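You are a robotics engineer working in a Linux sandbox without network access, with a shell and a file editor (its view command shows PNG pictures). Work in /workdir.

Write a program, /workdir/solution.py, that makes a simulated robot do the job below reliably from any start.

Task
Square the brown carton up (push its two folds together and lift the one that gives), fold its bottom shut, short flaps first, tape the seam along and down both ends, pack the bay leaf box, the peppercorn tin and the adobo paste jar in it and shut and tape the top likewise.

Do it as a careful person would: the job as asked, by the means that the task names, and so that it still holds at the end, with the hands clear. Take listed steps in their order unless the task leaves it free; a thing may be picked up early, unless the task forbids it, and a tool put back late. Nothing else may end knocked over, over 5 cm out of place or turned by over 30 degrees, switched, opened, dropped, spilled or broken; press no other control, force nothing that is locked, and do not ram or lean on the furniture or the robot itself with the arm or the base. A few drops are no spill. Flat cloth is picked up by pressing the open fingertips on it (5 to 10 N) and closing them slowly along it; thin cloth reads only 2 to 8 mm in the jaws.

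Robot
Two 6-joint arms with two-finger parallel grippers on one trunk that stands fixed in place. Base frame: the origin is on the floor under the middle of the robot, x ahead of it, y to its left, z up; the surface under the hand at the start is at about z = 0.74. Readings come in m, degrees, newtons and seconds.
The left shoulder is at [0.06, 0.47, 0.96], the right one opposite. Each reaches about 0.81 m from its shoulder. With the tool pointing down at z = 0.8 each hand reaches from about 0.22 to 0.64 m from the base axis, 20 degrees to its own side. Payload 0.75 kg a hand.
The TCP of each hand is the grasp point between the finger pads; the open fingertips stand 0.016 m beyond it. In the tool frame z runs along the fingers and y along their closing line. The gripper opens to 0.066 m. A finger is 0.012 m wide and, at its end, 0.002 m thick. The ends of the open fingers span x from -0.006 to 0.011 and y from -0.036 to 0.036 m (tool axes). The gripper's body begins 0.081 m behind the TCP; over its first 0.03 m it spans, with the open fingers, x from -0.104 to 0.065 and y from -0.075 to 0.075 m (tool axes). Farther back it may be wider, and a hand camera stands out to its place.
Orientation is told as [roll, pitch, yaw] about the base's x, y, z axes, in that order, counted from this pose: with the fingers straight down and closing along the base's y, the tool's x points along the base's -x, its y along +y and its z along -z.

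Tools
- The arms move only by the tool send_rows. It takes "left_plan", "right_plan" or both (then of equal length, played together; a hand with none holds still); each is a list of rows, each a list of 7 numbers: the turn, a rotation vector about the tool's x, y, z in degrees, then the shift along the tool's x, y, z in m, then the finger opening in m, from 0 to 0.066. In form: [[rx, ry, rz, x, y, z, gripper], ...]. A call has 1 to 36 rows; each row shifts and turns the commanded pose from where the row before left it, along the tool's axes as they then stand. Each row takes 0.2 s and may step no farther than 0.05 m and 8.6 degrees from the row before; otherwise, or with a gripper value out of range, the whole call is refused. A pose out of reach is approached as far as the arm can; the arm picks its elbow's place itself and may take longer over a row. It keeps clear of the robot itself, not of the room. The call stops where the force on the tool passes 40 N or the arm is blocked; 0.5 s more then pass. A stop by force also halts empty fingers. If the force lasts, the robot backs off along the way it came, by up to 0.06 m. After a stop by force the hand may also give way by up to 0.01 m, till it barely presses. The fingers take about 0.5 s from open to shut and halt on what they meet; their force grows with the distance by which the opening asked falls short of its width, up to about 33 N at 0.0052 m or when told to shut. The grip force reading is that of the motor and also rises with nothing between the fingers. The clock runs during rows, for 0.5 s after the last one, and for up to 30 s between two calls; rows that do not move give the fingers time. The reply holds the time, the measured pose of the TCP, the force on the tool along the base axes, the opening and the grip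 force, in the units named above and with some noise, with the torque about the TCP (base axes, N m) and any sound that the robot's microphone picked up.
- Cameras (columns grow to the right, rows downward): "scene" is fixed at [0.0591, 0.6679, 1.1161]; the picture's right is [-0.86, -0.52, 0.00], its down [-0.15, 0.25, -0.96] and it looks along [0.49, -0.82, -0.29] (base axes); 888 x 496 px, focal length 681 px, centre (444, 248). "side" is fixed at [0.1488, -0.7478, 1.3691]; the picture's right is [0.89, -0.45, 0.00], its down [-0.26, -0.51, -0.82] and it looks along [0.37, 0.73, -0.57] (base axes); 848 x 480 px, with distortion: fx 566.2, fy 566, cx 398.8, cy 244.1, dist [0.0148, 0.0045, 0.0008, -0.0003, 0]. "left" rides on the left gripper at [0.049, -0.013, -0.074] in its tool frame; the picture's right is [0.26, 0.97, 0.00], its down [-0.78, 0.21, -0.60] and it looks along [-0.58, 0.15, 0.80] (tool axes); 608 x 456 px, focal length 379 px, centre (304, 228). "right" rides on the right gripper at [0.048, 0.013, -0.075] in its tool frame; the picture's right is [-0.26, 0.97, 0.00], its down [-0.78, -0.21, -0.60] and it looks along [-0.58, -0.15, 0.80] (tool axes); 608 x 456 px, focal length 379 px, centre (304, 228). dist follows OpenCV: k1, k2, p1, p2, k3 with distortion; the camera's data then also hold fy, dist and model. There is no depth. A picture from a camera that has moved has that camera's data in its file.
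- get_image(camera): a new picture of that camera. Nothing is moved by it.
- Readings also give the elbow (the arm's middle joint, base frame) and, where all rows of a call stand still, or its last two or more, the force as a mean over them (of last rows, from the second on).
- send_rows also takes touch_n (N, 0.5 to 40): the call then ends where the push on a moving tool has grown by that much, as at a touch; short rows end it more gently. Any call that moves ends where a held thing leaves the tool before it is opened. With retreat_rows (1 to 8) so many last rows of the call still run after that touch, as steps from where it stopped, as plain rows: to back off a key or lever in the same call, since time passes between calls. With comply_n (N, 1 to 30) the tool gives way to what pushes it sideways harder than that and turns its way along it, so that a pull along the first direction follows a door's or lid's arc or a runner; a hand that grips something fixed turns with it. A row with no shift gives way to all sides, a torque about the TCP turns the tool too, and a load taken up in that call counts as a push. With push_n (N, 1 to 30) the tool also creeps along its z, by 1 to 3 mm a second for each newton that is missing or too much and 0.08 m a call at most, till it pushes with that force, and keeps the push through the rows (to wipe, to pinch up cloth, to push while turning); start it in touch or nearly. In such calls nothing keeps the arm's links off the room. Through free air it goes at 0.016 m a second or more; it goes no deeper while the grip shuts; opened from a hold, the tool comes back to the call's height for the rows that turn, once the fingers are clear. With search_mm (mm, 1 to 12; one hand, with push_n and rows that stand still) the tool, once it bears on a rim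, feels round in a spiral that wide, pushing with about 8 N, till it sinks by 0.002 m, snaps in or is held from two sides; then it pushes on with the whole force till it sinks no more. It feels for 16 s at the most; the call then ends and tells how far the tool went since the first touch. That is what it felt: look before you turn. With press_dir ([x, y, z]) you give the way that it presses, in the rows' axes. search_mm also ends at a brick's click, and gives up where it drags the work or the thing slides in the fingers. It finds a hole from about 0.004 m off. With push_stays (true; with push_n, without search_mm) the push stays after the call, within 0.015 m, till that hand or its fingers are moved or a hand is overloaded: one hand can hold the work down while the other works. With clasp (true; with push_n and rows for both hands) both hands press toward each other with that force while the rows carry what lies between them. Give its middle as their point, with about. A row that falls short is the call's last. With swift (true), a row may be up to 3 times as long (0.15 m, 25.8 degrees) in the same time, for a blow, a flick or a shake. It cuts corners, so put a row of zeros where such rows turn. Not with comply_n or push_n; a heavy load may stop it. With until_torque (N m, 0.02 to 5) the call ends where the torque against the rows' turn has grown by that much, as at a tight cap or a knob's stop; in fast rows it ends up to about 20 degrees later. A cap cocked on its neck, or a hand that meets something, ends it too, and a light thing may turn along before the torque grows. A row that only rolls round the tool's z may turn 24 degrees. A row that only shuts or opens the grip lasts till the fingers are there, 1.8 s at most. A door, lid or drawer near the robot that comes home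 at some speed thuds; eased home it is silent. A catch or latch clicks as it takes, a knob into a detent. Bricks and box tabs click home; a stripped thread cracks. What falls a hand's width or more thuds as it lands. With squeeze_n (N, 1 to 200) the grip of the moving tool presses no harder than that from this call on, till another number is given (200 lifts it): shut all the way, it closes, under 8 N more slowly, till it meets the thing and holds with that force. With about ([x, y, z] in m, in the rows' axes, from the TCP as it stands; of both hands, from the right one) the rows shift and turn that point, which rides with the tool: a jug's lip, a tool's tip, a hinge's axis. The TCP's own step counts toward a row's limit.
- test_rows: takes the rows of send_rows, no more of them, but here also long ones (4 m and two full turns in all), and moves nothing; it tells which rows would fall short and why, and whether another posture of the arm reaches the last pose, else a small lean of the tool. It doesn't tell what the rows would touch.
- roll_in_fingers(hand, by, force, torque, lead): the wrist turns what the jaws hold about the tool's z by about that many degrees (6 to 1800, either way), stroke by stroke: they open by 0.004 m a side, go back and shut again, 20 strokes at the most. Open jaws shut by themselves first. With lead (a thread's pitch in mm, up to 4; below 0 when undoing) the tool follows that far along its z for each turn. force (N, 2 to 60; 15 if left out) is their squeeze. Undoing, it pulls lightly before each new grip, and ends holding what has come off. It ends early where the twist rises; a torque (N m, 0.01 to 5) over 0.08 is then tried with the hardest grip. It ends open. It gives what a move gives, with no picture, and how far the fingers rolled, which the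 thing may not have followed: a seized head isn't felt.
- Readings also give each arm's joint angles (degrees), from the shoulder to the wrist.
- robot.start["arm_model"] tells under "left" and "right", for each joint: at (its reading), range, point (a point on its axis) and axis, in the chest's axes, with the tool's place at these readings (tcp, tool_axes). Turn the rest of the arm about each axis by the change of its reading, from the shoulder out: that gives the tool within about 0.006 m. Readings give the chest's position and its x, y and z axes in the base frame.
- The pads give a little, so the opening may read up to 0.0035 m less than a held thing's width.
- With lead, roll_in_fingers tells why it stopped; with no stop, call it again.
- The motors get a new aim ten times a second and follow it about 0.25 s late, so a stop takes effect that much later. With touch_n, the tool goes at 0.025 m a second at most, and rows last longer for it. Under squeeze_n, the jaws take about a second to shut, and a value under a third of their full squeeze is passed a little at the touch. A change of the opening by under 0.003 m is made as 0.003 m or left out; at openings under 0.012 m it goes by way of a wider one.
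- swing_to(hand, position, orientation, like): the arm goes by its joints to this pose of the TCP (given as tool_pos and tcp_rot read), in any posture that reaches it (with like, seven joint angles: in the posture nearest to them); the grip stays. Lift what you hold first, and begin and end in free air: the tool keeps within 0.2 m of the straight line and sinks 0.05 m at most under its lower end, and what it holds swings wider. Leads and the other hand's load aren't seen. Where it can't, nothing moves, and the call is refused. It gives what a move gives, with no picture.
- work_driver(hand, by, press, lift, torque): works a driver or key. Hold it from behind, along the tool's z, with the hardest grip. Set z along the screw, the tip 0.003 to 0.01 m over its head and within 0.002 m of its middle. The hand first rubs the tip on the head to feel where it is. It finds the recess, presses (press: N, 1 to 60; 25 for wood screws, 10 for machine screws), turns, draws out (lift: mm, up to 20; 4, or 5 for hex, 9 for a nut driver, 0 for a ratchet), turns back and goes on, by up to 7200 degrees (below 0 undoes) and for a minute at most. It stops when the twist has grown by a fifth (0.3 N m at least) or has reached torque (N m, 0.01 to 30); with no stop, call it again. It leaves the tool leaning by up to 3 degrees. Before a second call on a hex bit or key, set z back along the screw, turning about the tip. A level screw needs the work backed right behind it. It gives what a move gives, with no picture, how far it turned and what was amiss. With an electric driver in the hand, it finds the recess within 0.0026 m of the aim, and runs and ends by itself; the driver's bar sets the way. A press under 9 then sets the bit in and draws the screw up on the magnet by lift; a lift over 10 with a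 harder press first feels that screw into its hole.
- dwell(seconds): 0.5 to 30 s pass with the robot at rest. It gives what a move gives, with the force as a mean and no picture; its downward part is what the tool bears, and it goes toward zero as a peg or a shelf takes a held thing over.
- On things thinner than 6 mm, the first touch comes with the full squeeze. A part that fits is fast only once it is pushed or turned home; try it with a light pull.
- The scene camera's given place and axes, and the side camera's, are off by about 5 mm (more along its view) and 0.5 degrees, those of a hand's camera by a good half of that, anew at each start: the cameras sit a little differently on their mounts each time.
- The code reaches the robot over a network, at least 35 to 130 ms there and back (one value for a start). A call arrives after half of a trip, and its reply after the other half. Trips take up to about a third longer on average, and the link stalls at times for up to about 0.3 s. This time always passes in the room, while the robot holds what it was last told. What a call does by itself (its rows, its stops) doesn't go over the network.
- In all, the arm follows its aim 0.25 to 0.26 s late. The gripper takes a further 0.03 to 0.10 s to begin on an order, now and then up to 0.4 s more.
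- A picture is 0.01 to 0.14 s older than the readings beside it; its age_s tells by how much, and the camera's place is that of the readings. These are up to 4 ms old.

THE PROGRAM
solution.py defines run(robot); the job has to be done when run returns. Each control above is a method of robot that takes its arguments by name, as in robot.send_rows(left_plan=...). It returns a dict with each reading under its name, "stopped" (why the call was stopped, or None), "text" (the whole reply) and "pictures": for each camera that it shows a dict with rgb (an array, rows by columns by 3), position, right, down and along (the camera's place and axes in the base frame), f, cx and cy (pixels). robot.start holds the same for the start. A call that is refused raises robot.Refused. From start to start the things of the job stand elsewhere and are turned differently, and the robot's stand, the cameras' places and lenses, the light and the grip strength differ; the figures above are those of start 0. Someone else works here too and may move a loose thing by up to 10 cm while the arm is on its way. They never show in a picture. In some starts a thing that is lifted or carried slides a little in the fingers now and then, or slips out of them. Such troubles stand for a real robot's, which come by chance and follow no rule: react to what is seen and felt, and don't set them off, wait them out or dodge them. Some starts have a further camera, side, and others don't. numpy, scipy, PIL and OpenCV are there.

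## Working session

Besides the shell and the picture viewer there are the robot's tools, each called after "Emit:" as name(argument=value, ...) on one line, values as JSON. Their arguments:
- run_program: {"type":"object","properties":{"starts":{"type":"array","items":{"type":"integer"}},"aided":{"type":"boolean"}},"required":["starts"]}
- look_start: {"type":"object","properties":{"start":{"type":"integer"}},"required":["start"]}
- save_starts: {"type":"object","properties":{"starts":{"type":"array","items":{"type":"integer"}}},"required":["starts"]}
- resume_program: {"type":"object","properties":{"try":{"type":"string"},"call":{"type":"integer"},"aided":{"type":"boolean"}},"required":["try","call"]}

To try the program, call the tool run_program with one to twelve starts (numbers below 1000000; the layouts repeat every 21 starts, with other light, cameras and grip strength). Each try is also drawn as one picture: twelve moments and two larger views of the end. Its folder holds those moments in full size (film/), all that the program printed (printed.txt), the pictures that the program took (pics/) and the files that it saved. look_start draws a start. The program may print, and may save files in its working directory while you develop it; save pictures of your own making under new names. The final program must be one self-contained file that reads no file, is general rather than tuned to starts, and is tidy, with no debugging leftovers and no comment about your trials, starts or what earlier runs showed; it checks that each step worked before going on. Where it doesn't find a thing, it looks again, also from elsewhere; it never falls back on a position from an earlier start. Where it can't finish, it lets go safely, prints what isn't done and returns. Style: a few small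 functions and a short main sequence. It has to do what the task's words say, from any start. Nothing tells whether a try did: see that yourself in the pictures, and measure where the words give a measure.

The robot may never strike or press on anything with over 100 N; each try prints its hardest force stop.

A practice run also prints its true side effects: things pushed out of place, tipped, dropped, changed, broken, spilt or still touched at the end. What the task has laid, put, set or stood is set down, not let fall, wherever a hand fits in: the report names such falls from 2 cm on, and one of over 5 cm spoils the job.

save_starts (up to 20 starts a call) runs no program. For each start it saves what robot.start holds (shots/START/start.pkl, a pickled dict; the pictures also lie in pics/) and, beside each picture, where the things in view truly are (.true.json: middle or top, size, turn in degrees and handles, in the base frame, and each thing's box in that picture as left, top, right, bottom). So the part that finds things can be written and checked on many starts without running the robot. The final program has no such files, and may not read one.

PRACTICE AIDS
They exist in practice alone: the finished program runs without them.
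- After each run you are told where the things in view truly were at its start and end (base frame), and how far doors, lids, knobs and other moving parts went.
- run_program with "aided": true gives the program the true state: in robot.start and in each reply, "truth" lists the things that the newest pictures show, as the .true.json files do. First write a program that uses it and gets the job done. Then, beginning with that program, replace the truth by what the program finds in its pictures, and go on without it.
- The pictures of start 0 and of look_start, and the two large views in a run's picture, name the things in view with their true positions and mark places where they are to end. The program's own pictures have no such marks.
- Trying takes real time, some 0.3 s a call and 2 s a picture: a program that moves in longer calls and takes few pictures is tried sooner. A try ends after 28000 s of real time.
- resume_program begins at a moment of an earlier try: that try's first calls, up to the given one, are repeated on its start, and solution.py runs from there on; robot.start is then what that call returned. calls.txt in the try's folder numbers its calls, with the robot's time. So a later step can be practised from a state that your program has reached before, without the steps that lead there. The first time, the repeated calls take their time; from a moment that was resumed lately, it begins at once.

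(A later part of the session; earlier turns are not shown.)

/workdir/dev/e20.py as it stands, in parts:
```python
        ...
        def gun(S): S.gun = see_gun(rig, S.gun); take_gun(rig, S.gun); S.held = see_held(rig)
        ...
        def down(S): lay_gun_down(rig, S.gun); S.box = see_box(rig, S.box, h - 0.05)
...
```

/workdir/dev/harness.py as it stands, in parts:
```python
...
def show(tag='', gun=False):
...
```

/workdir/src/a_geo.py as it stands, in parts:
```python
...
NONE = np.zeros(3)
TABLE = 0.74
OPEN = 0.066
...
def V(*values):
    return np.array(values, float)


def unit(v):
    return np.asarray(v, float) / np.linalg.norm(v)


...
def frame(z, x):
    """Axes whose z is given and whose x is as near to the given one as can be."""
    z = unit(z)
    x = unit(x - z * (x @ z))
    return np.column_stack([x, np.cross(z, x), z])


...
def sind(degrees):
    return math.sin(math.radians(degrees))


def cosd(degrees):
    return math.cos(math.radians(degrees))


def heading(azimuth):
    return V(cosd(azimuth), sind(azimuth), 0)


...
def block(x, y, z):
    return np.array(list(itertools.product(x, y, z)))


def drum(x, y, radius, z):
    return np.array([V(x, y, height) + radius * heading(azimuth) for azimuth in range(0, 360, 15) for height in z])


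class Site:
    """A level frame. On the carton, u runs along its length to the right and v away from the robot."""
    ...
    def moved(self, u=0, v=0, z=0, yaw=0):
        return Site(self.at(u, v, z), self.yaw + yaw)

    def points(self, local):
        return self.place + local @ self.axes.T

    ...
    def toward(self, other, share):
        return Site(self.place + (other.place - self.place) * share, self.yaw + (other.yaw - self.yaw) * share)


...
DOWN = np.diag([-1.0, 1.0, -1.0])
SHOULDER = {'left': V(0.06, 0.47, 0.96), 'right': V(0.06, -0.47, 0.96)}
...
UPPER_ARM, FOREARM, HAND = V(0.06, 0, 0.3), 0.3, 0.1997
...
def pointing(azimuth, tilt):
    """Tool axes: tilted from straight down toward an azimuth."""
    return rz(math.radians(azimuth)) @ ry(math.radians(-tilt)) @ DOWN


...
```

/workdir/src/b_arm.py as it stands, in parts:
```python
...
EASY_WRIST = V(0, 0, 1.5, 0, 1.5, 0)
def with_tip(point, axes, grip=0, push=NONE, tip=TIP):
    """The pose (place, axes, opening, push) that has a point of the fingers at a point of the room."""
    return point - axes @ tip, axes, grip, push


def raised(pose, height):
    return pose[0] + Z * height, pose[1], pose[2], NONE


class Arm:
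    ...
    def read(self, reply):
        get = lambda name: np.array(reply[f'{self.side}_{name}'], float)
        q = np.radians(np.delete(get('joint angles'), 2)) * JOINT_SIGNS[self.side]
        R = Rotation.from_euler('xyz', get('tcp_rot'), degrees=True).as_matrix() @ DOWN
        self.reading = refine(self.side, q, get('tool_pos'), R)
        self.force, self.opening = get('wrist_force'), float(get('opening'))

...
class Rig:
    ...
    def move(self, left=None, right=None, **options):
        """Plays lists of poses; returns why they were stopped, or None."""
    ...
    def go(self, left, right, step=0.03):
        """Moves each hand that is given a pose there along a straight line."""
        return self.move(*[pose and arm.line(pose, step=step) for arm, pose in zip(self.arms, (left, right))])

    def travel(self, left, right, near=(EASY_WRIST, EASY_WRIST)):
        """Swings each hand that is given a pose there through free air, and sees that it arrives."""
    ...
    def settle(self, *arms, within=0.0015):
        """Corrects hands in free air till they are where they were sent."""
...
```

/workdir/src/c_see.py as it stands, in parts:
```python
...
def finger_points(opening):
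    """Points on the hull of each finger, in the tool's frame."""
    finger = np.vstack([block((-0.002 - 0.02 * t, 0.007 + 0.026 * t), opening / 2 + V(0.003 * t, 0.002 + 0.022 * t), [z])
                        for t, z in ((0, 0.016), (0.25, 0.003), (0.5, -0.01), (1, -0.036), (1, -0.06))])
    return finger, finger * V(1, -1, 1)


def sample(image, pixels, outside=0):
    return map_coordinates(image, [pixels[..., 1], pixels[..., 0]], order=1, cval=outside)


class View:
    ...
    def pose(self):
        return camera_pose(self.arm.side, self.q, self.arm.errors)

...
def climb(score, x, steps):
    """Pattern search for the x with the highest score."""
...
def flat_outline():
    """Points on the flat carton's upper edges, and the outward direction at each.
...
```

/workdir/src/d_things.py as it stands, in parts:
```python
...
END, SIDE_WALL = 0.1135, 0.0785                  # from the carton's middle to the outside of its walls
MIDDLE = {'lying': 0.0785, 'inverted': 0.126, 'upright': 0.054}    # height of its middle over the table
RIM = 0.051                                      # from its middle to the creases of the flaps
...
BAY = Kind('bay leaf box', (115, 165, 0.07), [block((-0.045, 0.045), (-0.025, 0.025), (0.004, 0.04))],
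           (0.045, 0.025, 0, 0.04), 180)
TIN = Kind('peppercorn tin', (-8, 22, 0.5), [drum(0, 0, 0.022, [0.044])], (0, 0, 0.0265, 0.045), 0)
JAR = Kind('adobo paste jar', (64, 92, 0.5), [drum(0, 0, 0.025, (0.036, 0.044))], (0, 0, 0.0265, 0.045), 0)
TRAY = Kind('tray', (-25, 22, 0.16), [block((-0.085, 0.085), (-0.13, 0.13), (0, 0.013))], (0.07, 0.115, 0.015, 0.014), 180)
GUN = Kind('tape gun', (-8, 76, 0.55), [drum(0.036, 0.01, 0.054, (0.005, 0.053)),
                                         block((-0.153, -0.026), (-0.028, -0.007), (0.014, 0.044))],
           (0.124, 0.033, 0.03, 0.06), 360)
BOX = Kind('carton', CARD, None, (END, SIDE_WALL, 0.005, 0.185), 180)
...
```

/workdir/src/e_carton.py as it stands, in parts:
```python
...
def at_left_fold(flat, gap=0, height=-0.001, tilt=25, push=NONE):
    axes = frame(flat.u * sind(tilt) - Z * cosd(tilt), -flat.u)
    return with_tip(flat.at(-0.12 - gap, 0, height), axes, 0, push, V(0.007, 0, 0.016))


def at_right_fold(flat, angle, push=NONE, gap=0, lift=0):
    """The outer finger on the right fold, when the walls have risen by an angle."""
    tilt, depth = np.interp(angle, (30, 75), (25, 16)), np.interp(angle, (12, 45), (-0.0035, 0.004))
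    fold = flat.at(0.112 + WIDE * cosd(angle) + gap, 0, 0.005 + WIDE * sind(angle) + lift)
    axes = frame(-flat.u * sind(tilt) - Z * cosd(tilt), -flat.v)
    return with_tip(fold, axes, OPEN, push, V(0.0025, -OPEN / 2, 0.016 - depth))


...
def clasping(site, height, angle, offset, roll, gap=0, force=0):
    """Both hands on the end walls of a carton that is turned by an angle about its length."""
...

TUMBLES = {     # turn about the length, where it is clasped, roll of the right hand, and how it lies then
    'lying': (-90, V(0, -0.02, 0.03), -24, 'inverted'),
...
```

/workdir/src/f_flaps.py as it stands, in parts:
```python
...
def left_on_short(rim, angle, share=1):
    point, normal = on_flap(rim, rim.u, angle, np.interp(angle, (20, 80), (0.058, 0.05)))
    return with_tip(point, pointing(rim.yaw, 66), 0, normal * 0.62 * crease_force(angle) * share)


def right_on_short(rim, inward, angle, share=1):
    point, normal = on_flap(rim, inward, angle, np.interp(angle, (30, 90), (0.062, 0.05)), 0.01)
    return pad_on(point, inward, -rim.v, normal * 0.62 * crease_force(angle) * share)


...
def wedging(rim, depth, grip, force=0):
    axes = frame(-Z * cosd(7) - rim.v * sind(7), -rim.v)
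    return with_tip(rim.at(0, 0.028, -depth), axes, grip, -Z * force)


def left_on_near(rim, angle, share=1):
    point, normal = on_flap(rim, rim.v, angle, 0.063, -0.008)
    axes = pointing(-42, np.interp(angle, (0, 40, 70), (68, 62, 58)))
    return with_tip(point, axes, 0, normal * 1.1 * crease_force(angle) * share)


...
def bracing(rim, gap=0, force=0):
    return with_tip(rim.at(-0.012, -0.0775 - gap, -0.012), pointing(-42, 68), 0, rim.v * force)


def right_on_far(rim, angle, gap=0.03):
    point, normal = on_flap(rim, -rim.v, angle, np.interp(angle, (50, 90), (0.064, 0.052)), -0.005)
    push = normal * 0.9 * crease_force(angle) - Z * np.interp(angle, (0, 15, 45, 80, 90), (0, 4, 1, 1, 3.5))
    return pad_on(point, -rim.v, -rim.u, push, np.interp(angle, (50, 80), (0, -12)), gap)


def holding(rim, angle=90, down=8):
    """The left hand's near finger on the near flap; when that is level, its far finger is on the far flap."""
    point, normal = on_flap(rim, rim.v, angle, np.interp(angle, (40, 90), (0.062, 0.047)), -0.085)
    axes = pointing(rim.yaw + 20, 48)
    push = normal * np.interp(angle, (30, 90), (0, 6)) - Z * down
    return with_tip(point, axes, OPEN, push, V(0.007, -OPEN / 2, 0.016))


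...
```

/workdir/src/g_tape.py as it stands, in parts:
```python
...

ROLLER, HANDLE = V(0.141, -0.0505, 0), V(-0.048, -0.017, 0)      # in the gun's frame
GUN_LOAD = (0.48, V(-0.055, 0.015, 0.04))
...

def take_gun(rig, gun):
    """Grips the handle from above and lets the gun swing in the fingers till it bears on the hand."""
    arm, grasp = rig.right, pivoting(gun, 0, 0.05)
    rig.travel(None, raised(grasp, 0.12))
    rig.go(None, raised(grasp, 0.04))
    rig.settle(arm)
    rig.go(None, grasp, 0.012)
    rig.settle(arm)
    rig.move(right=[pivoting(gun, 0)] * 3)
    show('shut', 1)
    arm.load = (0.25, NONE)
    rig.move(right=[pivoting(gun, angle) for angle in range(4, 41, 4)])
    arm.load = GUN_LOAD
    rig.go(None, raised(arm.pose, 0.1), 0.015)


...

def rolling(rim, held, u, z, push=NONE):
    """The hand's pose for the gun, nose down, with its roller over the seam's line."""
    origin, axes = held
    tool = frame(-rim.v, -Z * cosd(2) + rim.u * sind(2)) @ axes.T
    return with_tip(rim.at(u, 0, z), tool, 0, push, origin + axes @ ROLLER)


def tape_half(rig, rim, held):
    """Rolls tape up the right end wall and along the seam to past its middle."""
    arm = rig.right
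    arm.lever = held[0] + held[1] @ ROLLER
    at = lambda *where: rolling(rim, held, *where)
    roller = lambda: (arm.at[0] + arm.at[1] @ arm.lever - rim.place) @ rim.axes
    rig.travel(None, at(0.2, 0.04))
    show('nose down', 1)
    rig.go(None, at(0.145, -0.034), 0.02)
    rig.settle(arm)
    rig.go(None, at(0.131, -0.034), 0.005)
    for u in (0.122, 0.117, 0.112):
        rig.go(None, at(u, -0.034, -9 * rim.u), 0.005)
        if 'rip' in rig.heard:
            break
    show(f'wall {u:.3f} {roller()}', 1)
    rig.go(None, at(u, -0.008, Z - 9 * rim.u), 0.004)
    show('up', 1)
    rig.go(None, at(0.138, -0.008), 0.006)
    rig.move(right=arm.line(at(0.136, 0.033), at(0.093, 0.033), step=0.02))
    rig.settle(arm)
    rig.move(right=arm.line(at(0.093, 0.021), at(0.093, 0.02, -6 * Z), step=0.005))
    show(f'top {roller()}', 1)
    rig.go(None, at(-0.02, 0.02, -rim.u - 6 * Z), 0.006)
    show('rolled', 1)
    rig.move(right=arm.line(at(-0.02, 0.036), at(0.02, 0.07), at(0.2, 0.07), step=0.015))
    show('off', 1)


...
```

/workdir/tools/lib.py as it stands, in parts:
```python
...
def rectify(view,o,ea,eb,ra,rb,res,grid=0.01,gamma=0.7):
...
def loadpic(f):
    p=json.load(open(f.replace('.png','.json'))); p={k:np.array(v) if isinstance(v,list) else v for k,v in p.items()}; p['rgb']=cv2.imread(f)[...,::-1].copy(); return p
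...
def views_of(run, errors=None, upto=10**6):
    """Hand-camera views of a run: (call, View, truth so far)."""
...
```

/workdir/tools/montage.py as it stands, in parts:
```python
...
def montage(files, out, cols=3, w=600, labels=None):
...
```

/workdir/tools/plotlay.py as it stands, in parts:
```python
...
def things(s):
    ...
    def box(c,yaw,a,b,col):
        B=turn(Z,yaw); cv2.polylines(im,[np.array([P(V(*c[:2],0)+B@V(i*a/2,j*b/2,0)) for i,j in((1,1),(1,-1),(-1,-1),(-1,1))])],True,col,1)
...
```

```bash
cd /workdir && cat > tools/ed.py <<'E'
def sub(f,a,b,n=1):
    f='/workdir/'+f; s=open(f).read(); assert a in s,(f,a); open(f,'w').write(s.replace(a,b) if n==0 else s.replace(a,b,n))
def between(f,a,b,new):
    f='/workdir/'+f; s=open(f).read(); i=s.index(a); j=s.index(b,i) if b else len(s); open(f,'w').write(s[:i]+new+s[j:])
E
python3 - <<'E'
exec(open('/workdir/tools/ed.py').read())
between('src/e_carton.py','TUMBLES = {',None,'''# How the carton lies before and after, its turn about its length, where it is clasped, the right hand's roll.
Tumble = namedtuple('Tumble', 'before after angle offset roll')
UPEND = Tumble('lying', 'inverted', -90, V(0, -0.02, 0.03), -24)
LAY_BACK = Tumble('inverted', 'lying', 90, V(0, 0.03, 0.018), -114)
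STAND_UP = Tumble('lying', 'upright', 90, V(0, 0.03, 0.03), -114)


def tumbling(site, how, done, gap=0, force=0):
    """The clasp before or after a tumble."""
    return clasping(site, MIDDLE[how.after if done else how.before], how.angle * done, how.offset, how.roll, gap, force)


def tumble(rig, start, end, how):
    """Clasps the carton by its end walls, lifts it, gives it a quarter turn and sets it down."""
    rig.travel(*[raised(pose, 0.1) for pose in tumbling(start, how, False, 0.06)], (EASY_WRIST, V(0, 0, 1.5, 1.5, 1.5, 0)))
    rig.go(*tumbling(start, how, False, 0.02))
    rig.settle(*rig.arms)
    show('beside')
    rig.go(*tumbling(start, how, False), 0.007)
    rig.go(*tumbling(start, how, False, 0, 10))
    show('clasp')
    path = [(start, height, 0) for height in np.linspace(MIDDLE[how.before], 0.17, 10)[1:]]
    path += [(start.toward(end, t), 0.17, how.angle * t) for t in np.linspace(0, 1, 19)[1:]]
    rig.move(*zip(*[clasping(*stage, how.offset, how.roll, 0, 10) for stage in path]))
    show('turned')
    rig.go(*tumbling(end, how, True, 0, 10), 0.007)
    show('down')
    rig.go(*tumbling(end, how, True))
    rig.go(*tumbling(end, how, True, 0.02), 0.007)
    rig.go(*[raised(pose, 0.1) for pose in tumbling(end, how, True, 0.06)])
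    show('free')


def steering(site, wall, gap=0, force=0):
    """Two fingertips on opposite walls, the left one on the wall that faces so many degrees from the carton's yaw."""
    line, veer = heading(site.yaw + wall), 0.3 * (site.yaw + wall - 95)
    reach = gap + (SIDE_WALL if wall % 180 else END)
    return [with_tip(site.place + line * side * reach, axes, 0, -line * side * force)
            for side, axes in ((1, pointing(veer - 70, 83)), (-1, pointing(veer + 100, 62)))]


def steer(rig, start, end):
    """Holds the carton between two fingertips and moves it over the table, by a quarter turn at most."""
    wall = 90 * round((95 - (start.yaw + end.yaw) / 2) / 90)
    rig.travel(*[raised(pose, 0.06) for pose in steering(start, wall, 0.025)])
    rig.go(*steering(start, wall, 0.015), 0.02)
    rig.settle(*rig.arms)
    rig.go(*steering(start, wall), 0.006)
    rig.go(*steering(start, wall, 0, 8))
    show('clasp')
    count = 2 + int(max(abs(end.yaw - start.yaw) / 3.5, np.linalg.norm(end.place - start.place) / 0.007))
    rig.move(*zip(*[steering(start.toward(end, t), wall, 0, 8) for t in np.linspace(0, 1, count)]))
    show('turned')
    rig.go(*steering(end, wall))
    rig.go(*steering(end, wall, 0.02), 0.007)
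    rig.go(*[raised(pose, 0.08) for pose in steering(end, wall, 0.035)])
''')
sub('src/f_flaps.py','pointing(-42, np.interp','pointing(rim.yaw + 56, np.interp')
sub('src/f_flaps.py','pointing(-42, 68)','pointing(rim.yaw + 56, 68)')
between('src/g_tape.py','ROLLER, HANDLE','def take_gun','''HANDLE = V(-0.048, -0.017, 0.029)                # where the gun is gripped, in its frame
HELD = frame(X * sind(41) - Z * cosd(41), -X).T  # its axes in the tool's frame once it bears on the hand
ROLLER = HELD @ V(0.189, -0.0335, 0)             # its roller's middle then
GUN_LOAD = (0.48, V(-0.055, 0.015, 0.04))


def pivoting(gun, angle, grip=0):
    """The hand on the handle when the gun is raised by an angle about its nose, which rests on the table."""
    return gun.points(HANDLE + V(1 - cosd(angle), 0, sind(angle)) * 0.19), gun.axes @ DOWN, grip, NONE


''')
between('src/g_tape.py','def rolling','    rig.travel(None, at(0.2','''def rolling(rim, u, z, push=NONE):
    """The hand's pose for the gun, nose down, with its roller over the seam's line."""
    return with_tip(rim.at(u, 0, z), frame(-rim.v, -Z * cosd(2) + rim.u * sind(2)) @ HELD.T, 0, push, ROLLER)


def tape_half(rig, rim):
    """Rolls tape up the right end wall and along the seam to past its middle."""
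    arm = rig.right
    arm.lever = ROLLER
    at = lambda *where: rolling(rim, *where)
    roller = lambda: (arm.at[0] + arm.at[1] @ arm.lever - rim.place) @ rim.axes
''')
open('/workdir/src/h_plan.py','w').write('''

# ---------------------------------------------------------------- choosing where to work

HAND_POINTS = np.vstack([block(*[np.linspace(low, high, 2 + int((high - low) / 0.035)) for low, high in part]) for part in (
    ((-0.017, 0.027), (-0.075, 0.075), (-0.1, -0.076)), ((0.027, 0.068), (-0.035, 0.035), (-0.095, -0.073)),
    ((-0.04, 0.035), (-0.035, 0.035), (-0.23, -0.1)), ((-0.12, -0.063), (-0.045, 0.045), (-0.142, -0.1)))])
FLAT_RIM = flat_outline()[0][::3] * V(1, 1, 0)


def rim_points(kind):
    """Points round the foot of a thing."""
    *half, radius, _ = kind.hull
    steps = block(np.linspace(-1, 1, 9), (-1, 1), [0]), block((-1, 1), np.linspace(-1, 1, 9), [0])
    return np.array([step * V(*half, 0) + radius * unit(step) for step in np.vstack(steps)])


def over(value, limit, scale):
    return (max(0.0, value - limit) / scale) ** 2


class Room:
    """Where the things stand, and between which distances from the robot there is known to be bare table."""

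    def __init__(self, front, back):
        self.front, self.back, self.things = front, back, {}

    def note(self, kind, site):
        self.things[kind.name] = (kind, site)
        return site

    def site(self, kind):
        return self.things[kind.name][1]

    def gap(self, points, without=()):
        """The least distance from points to a thing; below zero within one."""
        least = 1.0
        for kind, site in self.things.values():
            if not any(kind is other for other in without):
                *half, radius, top = kind.hull
                local = (points - site.place) @ site.axes
                beyond = np.abs(local[:, :2]) - half
                side = np.linalg.norm(np.maximum(beyond, 0), axis=1) + np.minimum(beyond.max(1), 0) - radius
                up = local[:, 2] - top
                least = min(least, np.where(np.minimum(side, up) > 0, np.hypot(side, up), np.maximum(side, up)).min())
        return least

    def crowding(self, points, without=()):
        """A cost that grows as a thing's foot comes near other things or the back of the table."""
        return over(-self.gap(points, without), -0.022, 0.008) + over(points[:, 0].max(), self.back - 0.005, 0.008)

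    def strain(self, side, pose, without=(), margin=0.018):
        """A cost that grows as a hand nears the end of its reach, the robot's own frame or a thing."""
        p, R, grip = pose[:3]
        wrist = p - R[:, 2] * HAND
        span = np.linalg.norm(wrist - SHOULDER[side])
        hand = p + np.vstack([HAND_POINTS, *finger_points(grip)]) @ R.T
        return (over(span, 0.568, 0.008) + over(0.2, span, 0.02) + over(-self.gap(hand, without), -margin, 0.008)
                + over(np.interp(wrist[2], (0.91, 0.97), (0.17, 0.14)), wrist[0], 0.015) * (side == 'left'))

    def strains(self, pairs, without=()):
        return [self.strain(side, pose, without) for pair in pairs for side, pose in zip(SHOULDER, pair)]


def best_site(costs, liked, seeds, leeway=V(0.05, 0.05, 10)):
    """The site with the least sum of costs, and otherwise nearest to one that is liked."""
    site = lambda x: Site(liked.place + V(x[0], x[1], 0), liked.yaw + x[2])
    score = lambda x: -sum(costs(site(x))) - np.sum((x / leeway) ** 2)
    x = max((climb(score, V(*seed), V(0.03, 0.03, 8)) for seed in seeds), key=score)
    say('    site', site(x).place[:2].round(3), '%.0f' % site(x).yaw, 'cost %.1f' % -score(x), {i: round(float(c), 1) for i, c in enumerate(costs(site(x))) if c > 0.5})
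    return site(x)


SEEDS = [(0, 0, 0), (-0.06, -0.03, 0), (0.03, -0.02, -15), (0, -0.05, 20)]
HOME = Site(V(0.41, -0.18, TABLE), -98)


def squaring_site(room, start):
    """Where both hands get at the flat carton's folds, and can clasp it once it is open."""
    def costs(flat):
        pairs = [(at_left_fold(flat, 0.008), at_right_fold(flat, 0, gap=0.012)),
                 (at_left_fold(flat, 0.02, 0, 38), at_right_fold(flat, 138)),
                 tumbling(flat.moved(u=-0.008), UPEND, False, 0.02)]
        return [*room.strains(pairs, [GUN]), over(room.front + 0.08, flat.place[0], 0.01),
                *[room.crowding(start.toward(flat, t).points(FLAT_RIM), [GUN]) for t in (0.6, 1)]]
    return best_site(costs, Site(V(0.4, -0.11, TABLE), -95), SEEDS, V(0.05, 0.05, 20))


def closing_poses(rim):
    return [(left_on_short(rim, 80), right_on_short(rim, -rim.u, -18)), (left_on_near(rim, -30), wedging(rim, -0.12, OPEN)),
            (left_on_near(rim, 72), rolling(rim, 0.2, 0.07)), (bracing(rim, 0.02), right_on_far(rim, -10)),
            (holding(rim), rolling(rim, -0.02, 0.07))]


def working_site(room, how, without):
    """Where a tumble can end, and the flaps that are then uppermost can be shut and taped."""
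    def costs(box):
        pairs = closing_poses(box.moved(z=MIDDLE[how.after] + RIM))
        return [*room.strains(pairs, without), *room.strains([tumbling(box, how, True, 0.02)], [GUN]),
                room.crowding(box.points(rim_points(BOX)), [GUN])]
    return best_site(costs, HOME, SEEDS)


def lying_site(room):
    def costs(box):
        pairs = [tumbling(box, LAY_BACK, True, 0.02), tumbling(box, STAND_UP, False, 0.02)]
        return [*room.strains(pairs, [GUN]), room.crowding(box.points(block((-END, 0, END), (-0.055, 0.127), [0])), [GUN])]
    return best_site(costs, HOME, SEEDS)


def turning_site(room, height):
    """Where the carton can be turned end for end."""
    def costs(box):
        pairs = [steering(Site(box.at(0, 0, height), yaw), wall, 0.015) for yaw, wall in ((-130, 180), (-130, 270), (-220, 270), (-220, 360))]
        return [*room.strains(pairs, [GUN]), room.crowding(box.points(drum(0, 0, math.hypot(END, SIDE_WALL), [0])), [GUN])]
    return best_site(costs, HOME, SEEDS[:2])


def parking_site(room, flat, boxes):
    """Where the gun is out of the way of the flat carton and the right hand."""
    home = room.site(GUN)
    poses = [at_right_fold(flat, 0, gap=0.012)] + [tumbling(box, how, done, 0.03)[1] for box, how, done in boxes]

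    def costs(gun):
        alone = Room(room.front, room.back)
        alone.note(GUN, gun)
        return [*[alone.strain('right', pose, margin=0.03) for pose in poses], over(-alone.gap(flat.points(FLAT_RIM)), -0.03, 0.008)]
    return best_site(costs, home, SEEDS[:1], V(0.02, 0.1, 5))
''')
E
cat > /tmp/a.py <<'E'
exec(open('/workdir/tools/plotlay.py').read().split("if __name__")[0])
say=lambda *a: print(*a[1:],end=' |')
def true_room(s):
    T,c,yaw=things(s); flat=Site(c,yaw); P=flat.points(FLAT_RIM); S=lambda t: Site(V(*t['centre'][:2],TABLE),t['yaw'])
    back=P[:,0].max()+.02
    if 'leaflet' in T: L=S(T['leaflet']); back=max(back,L.at(0,-.0965)[0]-.005-abs(cosd(L.yaw))*.1)
    room=Room(min(.29,P[:,0].min()),back)
    for k in (BAY,TIN,JAR): room.note(k,S(T[k.name]))
    room.note(TRAY,S(T.get('pink tray',T['peppercorn tin'])))
    room.note(GUN,S(T['red tape gun']) if 'red tape gun' in T else Site(flat.at(.26,0)-Y*.13,0))
    return room,flat
if __name__=='__main__':
  for s in range(21):
    room,flat=true_room(s); t=time.time(); print('\n#',s,'back %.2f'%room.back,end=' ')
    sq=squaring_site(room,flat); a=working_site(room,UPEND,[GUN]); tu=turning_site(room,.152); print('\n     ',end=''); ly=lying_site(room); b=working_site(room,STAND_UP,[GUN,BAY,TIN,JAR])
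    print('gun',room.site(GUN).place[:2].round(2),end=' '); parking_site(room,sq,[(sq,UPEND,False),(a,UPEND,True),(a,LAY_BACK,False),(ly,STAND_UP,False),(b,STAND_UP,True)])
  print('t %.1f'%(time.time()-t))
E
cp /tmp/a.py tools/plans.py; python3 /tmp/a.py | sed 's/cost //g; s/ {}//g'
```

```text
# 0 back 0.63 [ 0.4  -0.11] -95 0.0 |[ 0.406 -0.185] -98 0.0 |[ 0.41 -0.18] -98 0.0 |
     [ 0.41 -0.18] -98 0.0 |[ 0.41 -0.18] -98 0.0 |gun [ 0.46 -0.53] [ 0.46  -0.663] 0 1.8 |
# 1 back 0.63 [ 0.385 -0.14 ] -99 0.5 |[ 0.406 -0.185] -98 0.0 |[ 0.41 -0.18] -98 0.0 |
     [ 0.406 -0.174] -97 0.0 |[ 0.41 -0.18] -98 0.0 |gun [ 0.46 -0.6 ] [ 0.46 -0.66] 0 0.4 |
# 2 back 0.64 [ 0.4  -0.11] -95 0.0 |[ 0.406 -0.185] -98 0.0 |[ 0.41 -0.18] -98 0.0 |
     [ 0.41 -0.18] -98 0.0 |[ 0.41 -0.18] -98 0.0 |gun [ 0.49 -0.53] [ 0.492 -0.662] 0 1.9 |
# 3 back 0.59 [ 0.378 -0.136] -87 0.7 |[ 0.406 -0.185] -98 0.0 |[ 0.41 -0.18] -98 0.0 |
     [ 0.41  -0.189] -99 0.1 |[ 0.41 -0.18] -98 0.1 |gun [ 0.44 -0.67] [ 0.443 -0.672] 0 0.0 |
# 4 back 0.68 [ 0.392 -0.13 ] -95 0.2 |[ 0.406 -0.185] -98 0.0 |[ 0.41 -0.18] -98 0.0 |
     [ 0.406 -0.181] -98 0.0 |[ 0.41 -0.18] -98 0.0 |gun [ 0.51 -0.55] [ 0.528 -0.597] 0 42.6 {2: 1.9, 3: 2.6, 4: 36.8, 5: 0.5} |
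# 5 back 0.60 [ 0.381 -0.155] -83 1.3 |[ 0.406 -0.185] -98 0.0 |[ 0.41 -0.18] -98 0.0 |
     [ 0.406 -0.192] -98 0.1 |[ 0.41  -0.195] -98 0.2 |gun [ 0.49 -0.63] [ 0.491 -0.713] -19 0.7 |
# 6 back 0.58 [ 0.4  -0.11] -95 0.0 |[ 0.406 -0.185] -98 0.0 |[ 0.41 -0.18] -98 0.0 |
     [ 0.41 -0.18] -98 0.0 |[ 0.41 -0.18] -98 0.0 |gun [ 0.42 -0.5 ] [ 0.425 -0.663] 1 2.6 |
# 7 back 0.67 [ 0.366 -0.122] -83 1.0 |[ 0.406 -0.185] -98 0.0 |[ 0.41 -0.18] -98 0.0 |
     [ 0.41  -0.195] -98 0.1 |[ 0.399 -0.202] -100 0.5 |gun [ 0.37 -0.56] [ 0.373 -0.678] 0 1.4 |
# 8 back 0.63 [ 0.378 -0.16 ] -63 3.8 |[ 0.406 -0.185] -98 0.0 |[ 0.41 -0.18] -98 0.0 |
     [ 0.425 -0.155] -101 0.4 |[ 0.432 -0.158] -102 0.7 |gun [ 0.46 -0.55] [ 0.456 -0.661] 0 1.3 |
# 9 back 0.63 [ 0.378 -0.205] -86 4.1 |[ 0.384 -0.204] -102 0.8 |[ 0.395 -0.221] -97 0.8 |
     [ 0.41  -0.161] -97 0.2 |[ 0.387 -0.202] -97 6.2 {6: 2.9, 10: 2.0} |gun [ 0.49 -0.64] [ 0.486 -0.68 ] 0 0.2 |
# 10 back 0.64 [ 0.4  -0.11] -95 0.0 |[ 0.406 -0.185] -98 0.0 |[ 0.41 -0.18] -98 0.0 |
     [ 0.41 -0.18] -98 0.0 |[ 0.41 -0.18] -98 0.0 |gun [ 0.46 -0.46] [ 0.456 -0.672] -8 4.5 |
# 11 back 0.64 [ 0.381 -0.108] -86 0.4 |[ 0.406 -0.185] -98 0.0 |[ 0.41 -0.18] -98 0.0 |
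     [ 0.41 -0.18] -98 0.0 |[ 0.409 -0.191] -98 0.1 |gun [ 0.43 -0.59] [ 0.428 -0.662] 0 0.6 |
# 12 back 0.65 [ 0.381 -0.148] -79 1.5 |[ 0.406 -0.185] -98 0.0 |[ 0.41 -0.18] -98 0.0 |
     [ 0.41  -0.195] -98 0.3 |[ 0.376 -0.214] -103 4.1 {6: 1.6, 10: 0.9} |gun [ 0.45 -0.62] [ 0.45  -0.677] 0 0.3 |
# 13 back 0.64 [ 0.381 -0.148] -95 0.7 |[ 0.406 -0.185] -98 0.0 |[ 0.41 -0.18] -98 0.0 |
     [ 0.406 -0.181] -97 0.0 |[ 0.41  -0.178] -98 0.0 |gun [ 0.49 -0.54] [ 0.495 -0.663] 1 1.7 |
# 14 back 0.64 [ 0.408 -0.211] -83 8.3 {2: 2.7, 4: 1.1} |[ 0.406 -0.185] -98 0.0 |[ 0.414 -0.18 ] -98 0.0 |
     [ 0.425 -0.196] -98 0.6 |[ 0.387 -0.199] -106 9.7 {0: 2.2, 10: 6.6} |gun [ 0.41 -0.55] [ 0.408 -0.699] 15 2.3 |
# 15 back 0.62 [ 0.37  -0.162] -96 1.5 |[ 0.406 -0.185] -98 0.0 |[ 0.402 -0.195] -98 0.1 |
     [ 0.402 -0.185] -97 0.1 |[ 0.41 -0.18] -98 0.1 |gun [ 0.48 -0.64] [ 0.478 -0.667] 0 0.1 |
# 16 back 0.50 [ 0.359 -0.155] -87 1.7 |[ 0.402 -0.181] -98 0.0 |[ 0.369 -0.18 ] -98 2.0 {6: 0.7, 8: 0.6} |
     [ 0.365 -0.18 ] -95 0.9 |[ 0.406 -0.185] -97 0.4 |gun [ 0.33 -0.6 ] [ 0.331 -0.678] 9 0.7 |
# 17 back 0.55 [ 0.414 -0.186] -92 8.0 {0: 0.7, 2: 4.7} |[ 0.406 -0.185] -98 0.0 |[ 0.406 -0.18 ] -98 0.0 |
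     [ 0.399 -0.172] -99 0.1 |[ 0.425 -0.17 ] -97 0.2 |gun [ 0.35 -0.59] [ 0.346 -0.692] 15 1.0 |
# 18 back 0.63 [ 0.392 -0.145] -91 0.6 |[ 0.406 -0.185] -98 0.0 |[ 0.41 -0.18] -98 0.0 |
     [ 0.41 -0.18] -98 0.0 |[ 0.41  -0.181] -98 0.0 |gun [ 0.47 -0.51] [ 0.462 -0.678] -11 2.8 |
# 19 back 0.69 [ 0.389 -0.13 ] -94 0.2 |[ 0.406 -0.185] -98 0.0 |[ 0.41 -0.18] -98 0.0 |
     [ 0.406 -0.189] -96 0.1 |[ 0.41 -0.18] -98 0.0 |gun [ 0.5  -0.63] [ 0.502 -0.666] 7 0.1 |
# 20 back 0.68 [ 0.4   -0.115] -94 0.0 |[ 0.406 -0.185] -98 0.0 |[ 0.41 -0.18] -98 0.0 |
     [ 0.41 -0.18] -98 0.0 |[ 0.41 -0.18] -98 0.0 |gun [ 0.56 -0.59] [ 0.555 -0.699] -19 1.2 |t 1.4
```

```bash
cd /workdir && cat > /tmp/a.py <<'E'
exec(open('/workdir/tools/plotlay.py').read().split("if __name__")[0])
ims=[]
for s in (10,5,16,18,8,20,6):
    vs=[v for _,v,_ in views_of(f'008_start{s}',upto=29)]
    P=block(np.linspace(.25,.7,8),np.linspace(-1.1,-.6,8),[TABLE])
    v=max(vs,key=lambda v:(sample(v.hidden,v.pixels(P),1)==0).sum())
    im=rectify(v,V(0,0,TABLE),-Y,X,(.3,1.3),(0.1,0.9),0.004,grid=0)
    for y in (.6,.7,.8,.9): cv2.line(im,(int((y-.3)/.004),0),(int((y-.3)/.004),200),(0,255,255))
    ims.append(im)
for s in (0,3,8,10,11,12,18,19):
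    p=loadpic(f'/workdir/shots/{s}/pics/000_scene.png')
    class W:
        rgb=p['rgb'].astype(np.float32)
        def pixels(P):
            d=P-p['position']; z=np.maximum(d@p['along'],.01); return np.stack([d@p['right']/z*p['f']+p['cx'],d@p['down']/z*p['f']+p['cy']],-1)
    im=rectify(W,V(0,0,TABLE),-Y,X,(.3,1.3),(0.1,0.9),0.004,grid=0)
    for y in (.6,.7,.8,.9): cv2.line(im,(int((y-.3)/.004),0),(int((y-.3)/.004),200),(0,255,255))
    ims.append(im)
montage(ims,'/workdir/view/a.png',5,250)
E
python3 /tmp/a.py
```

```text
(no output)
```

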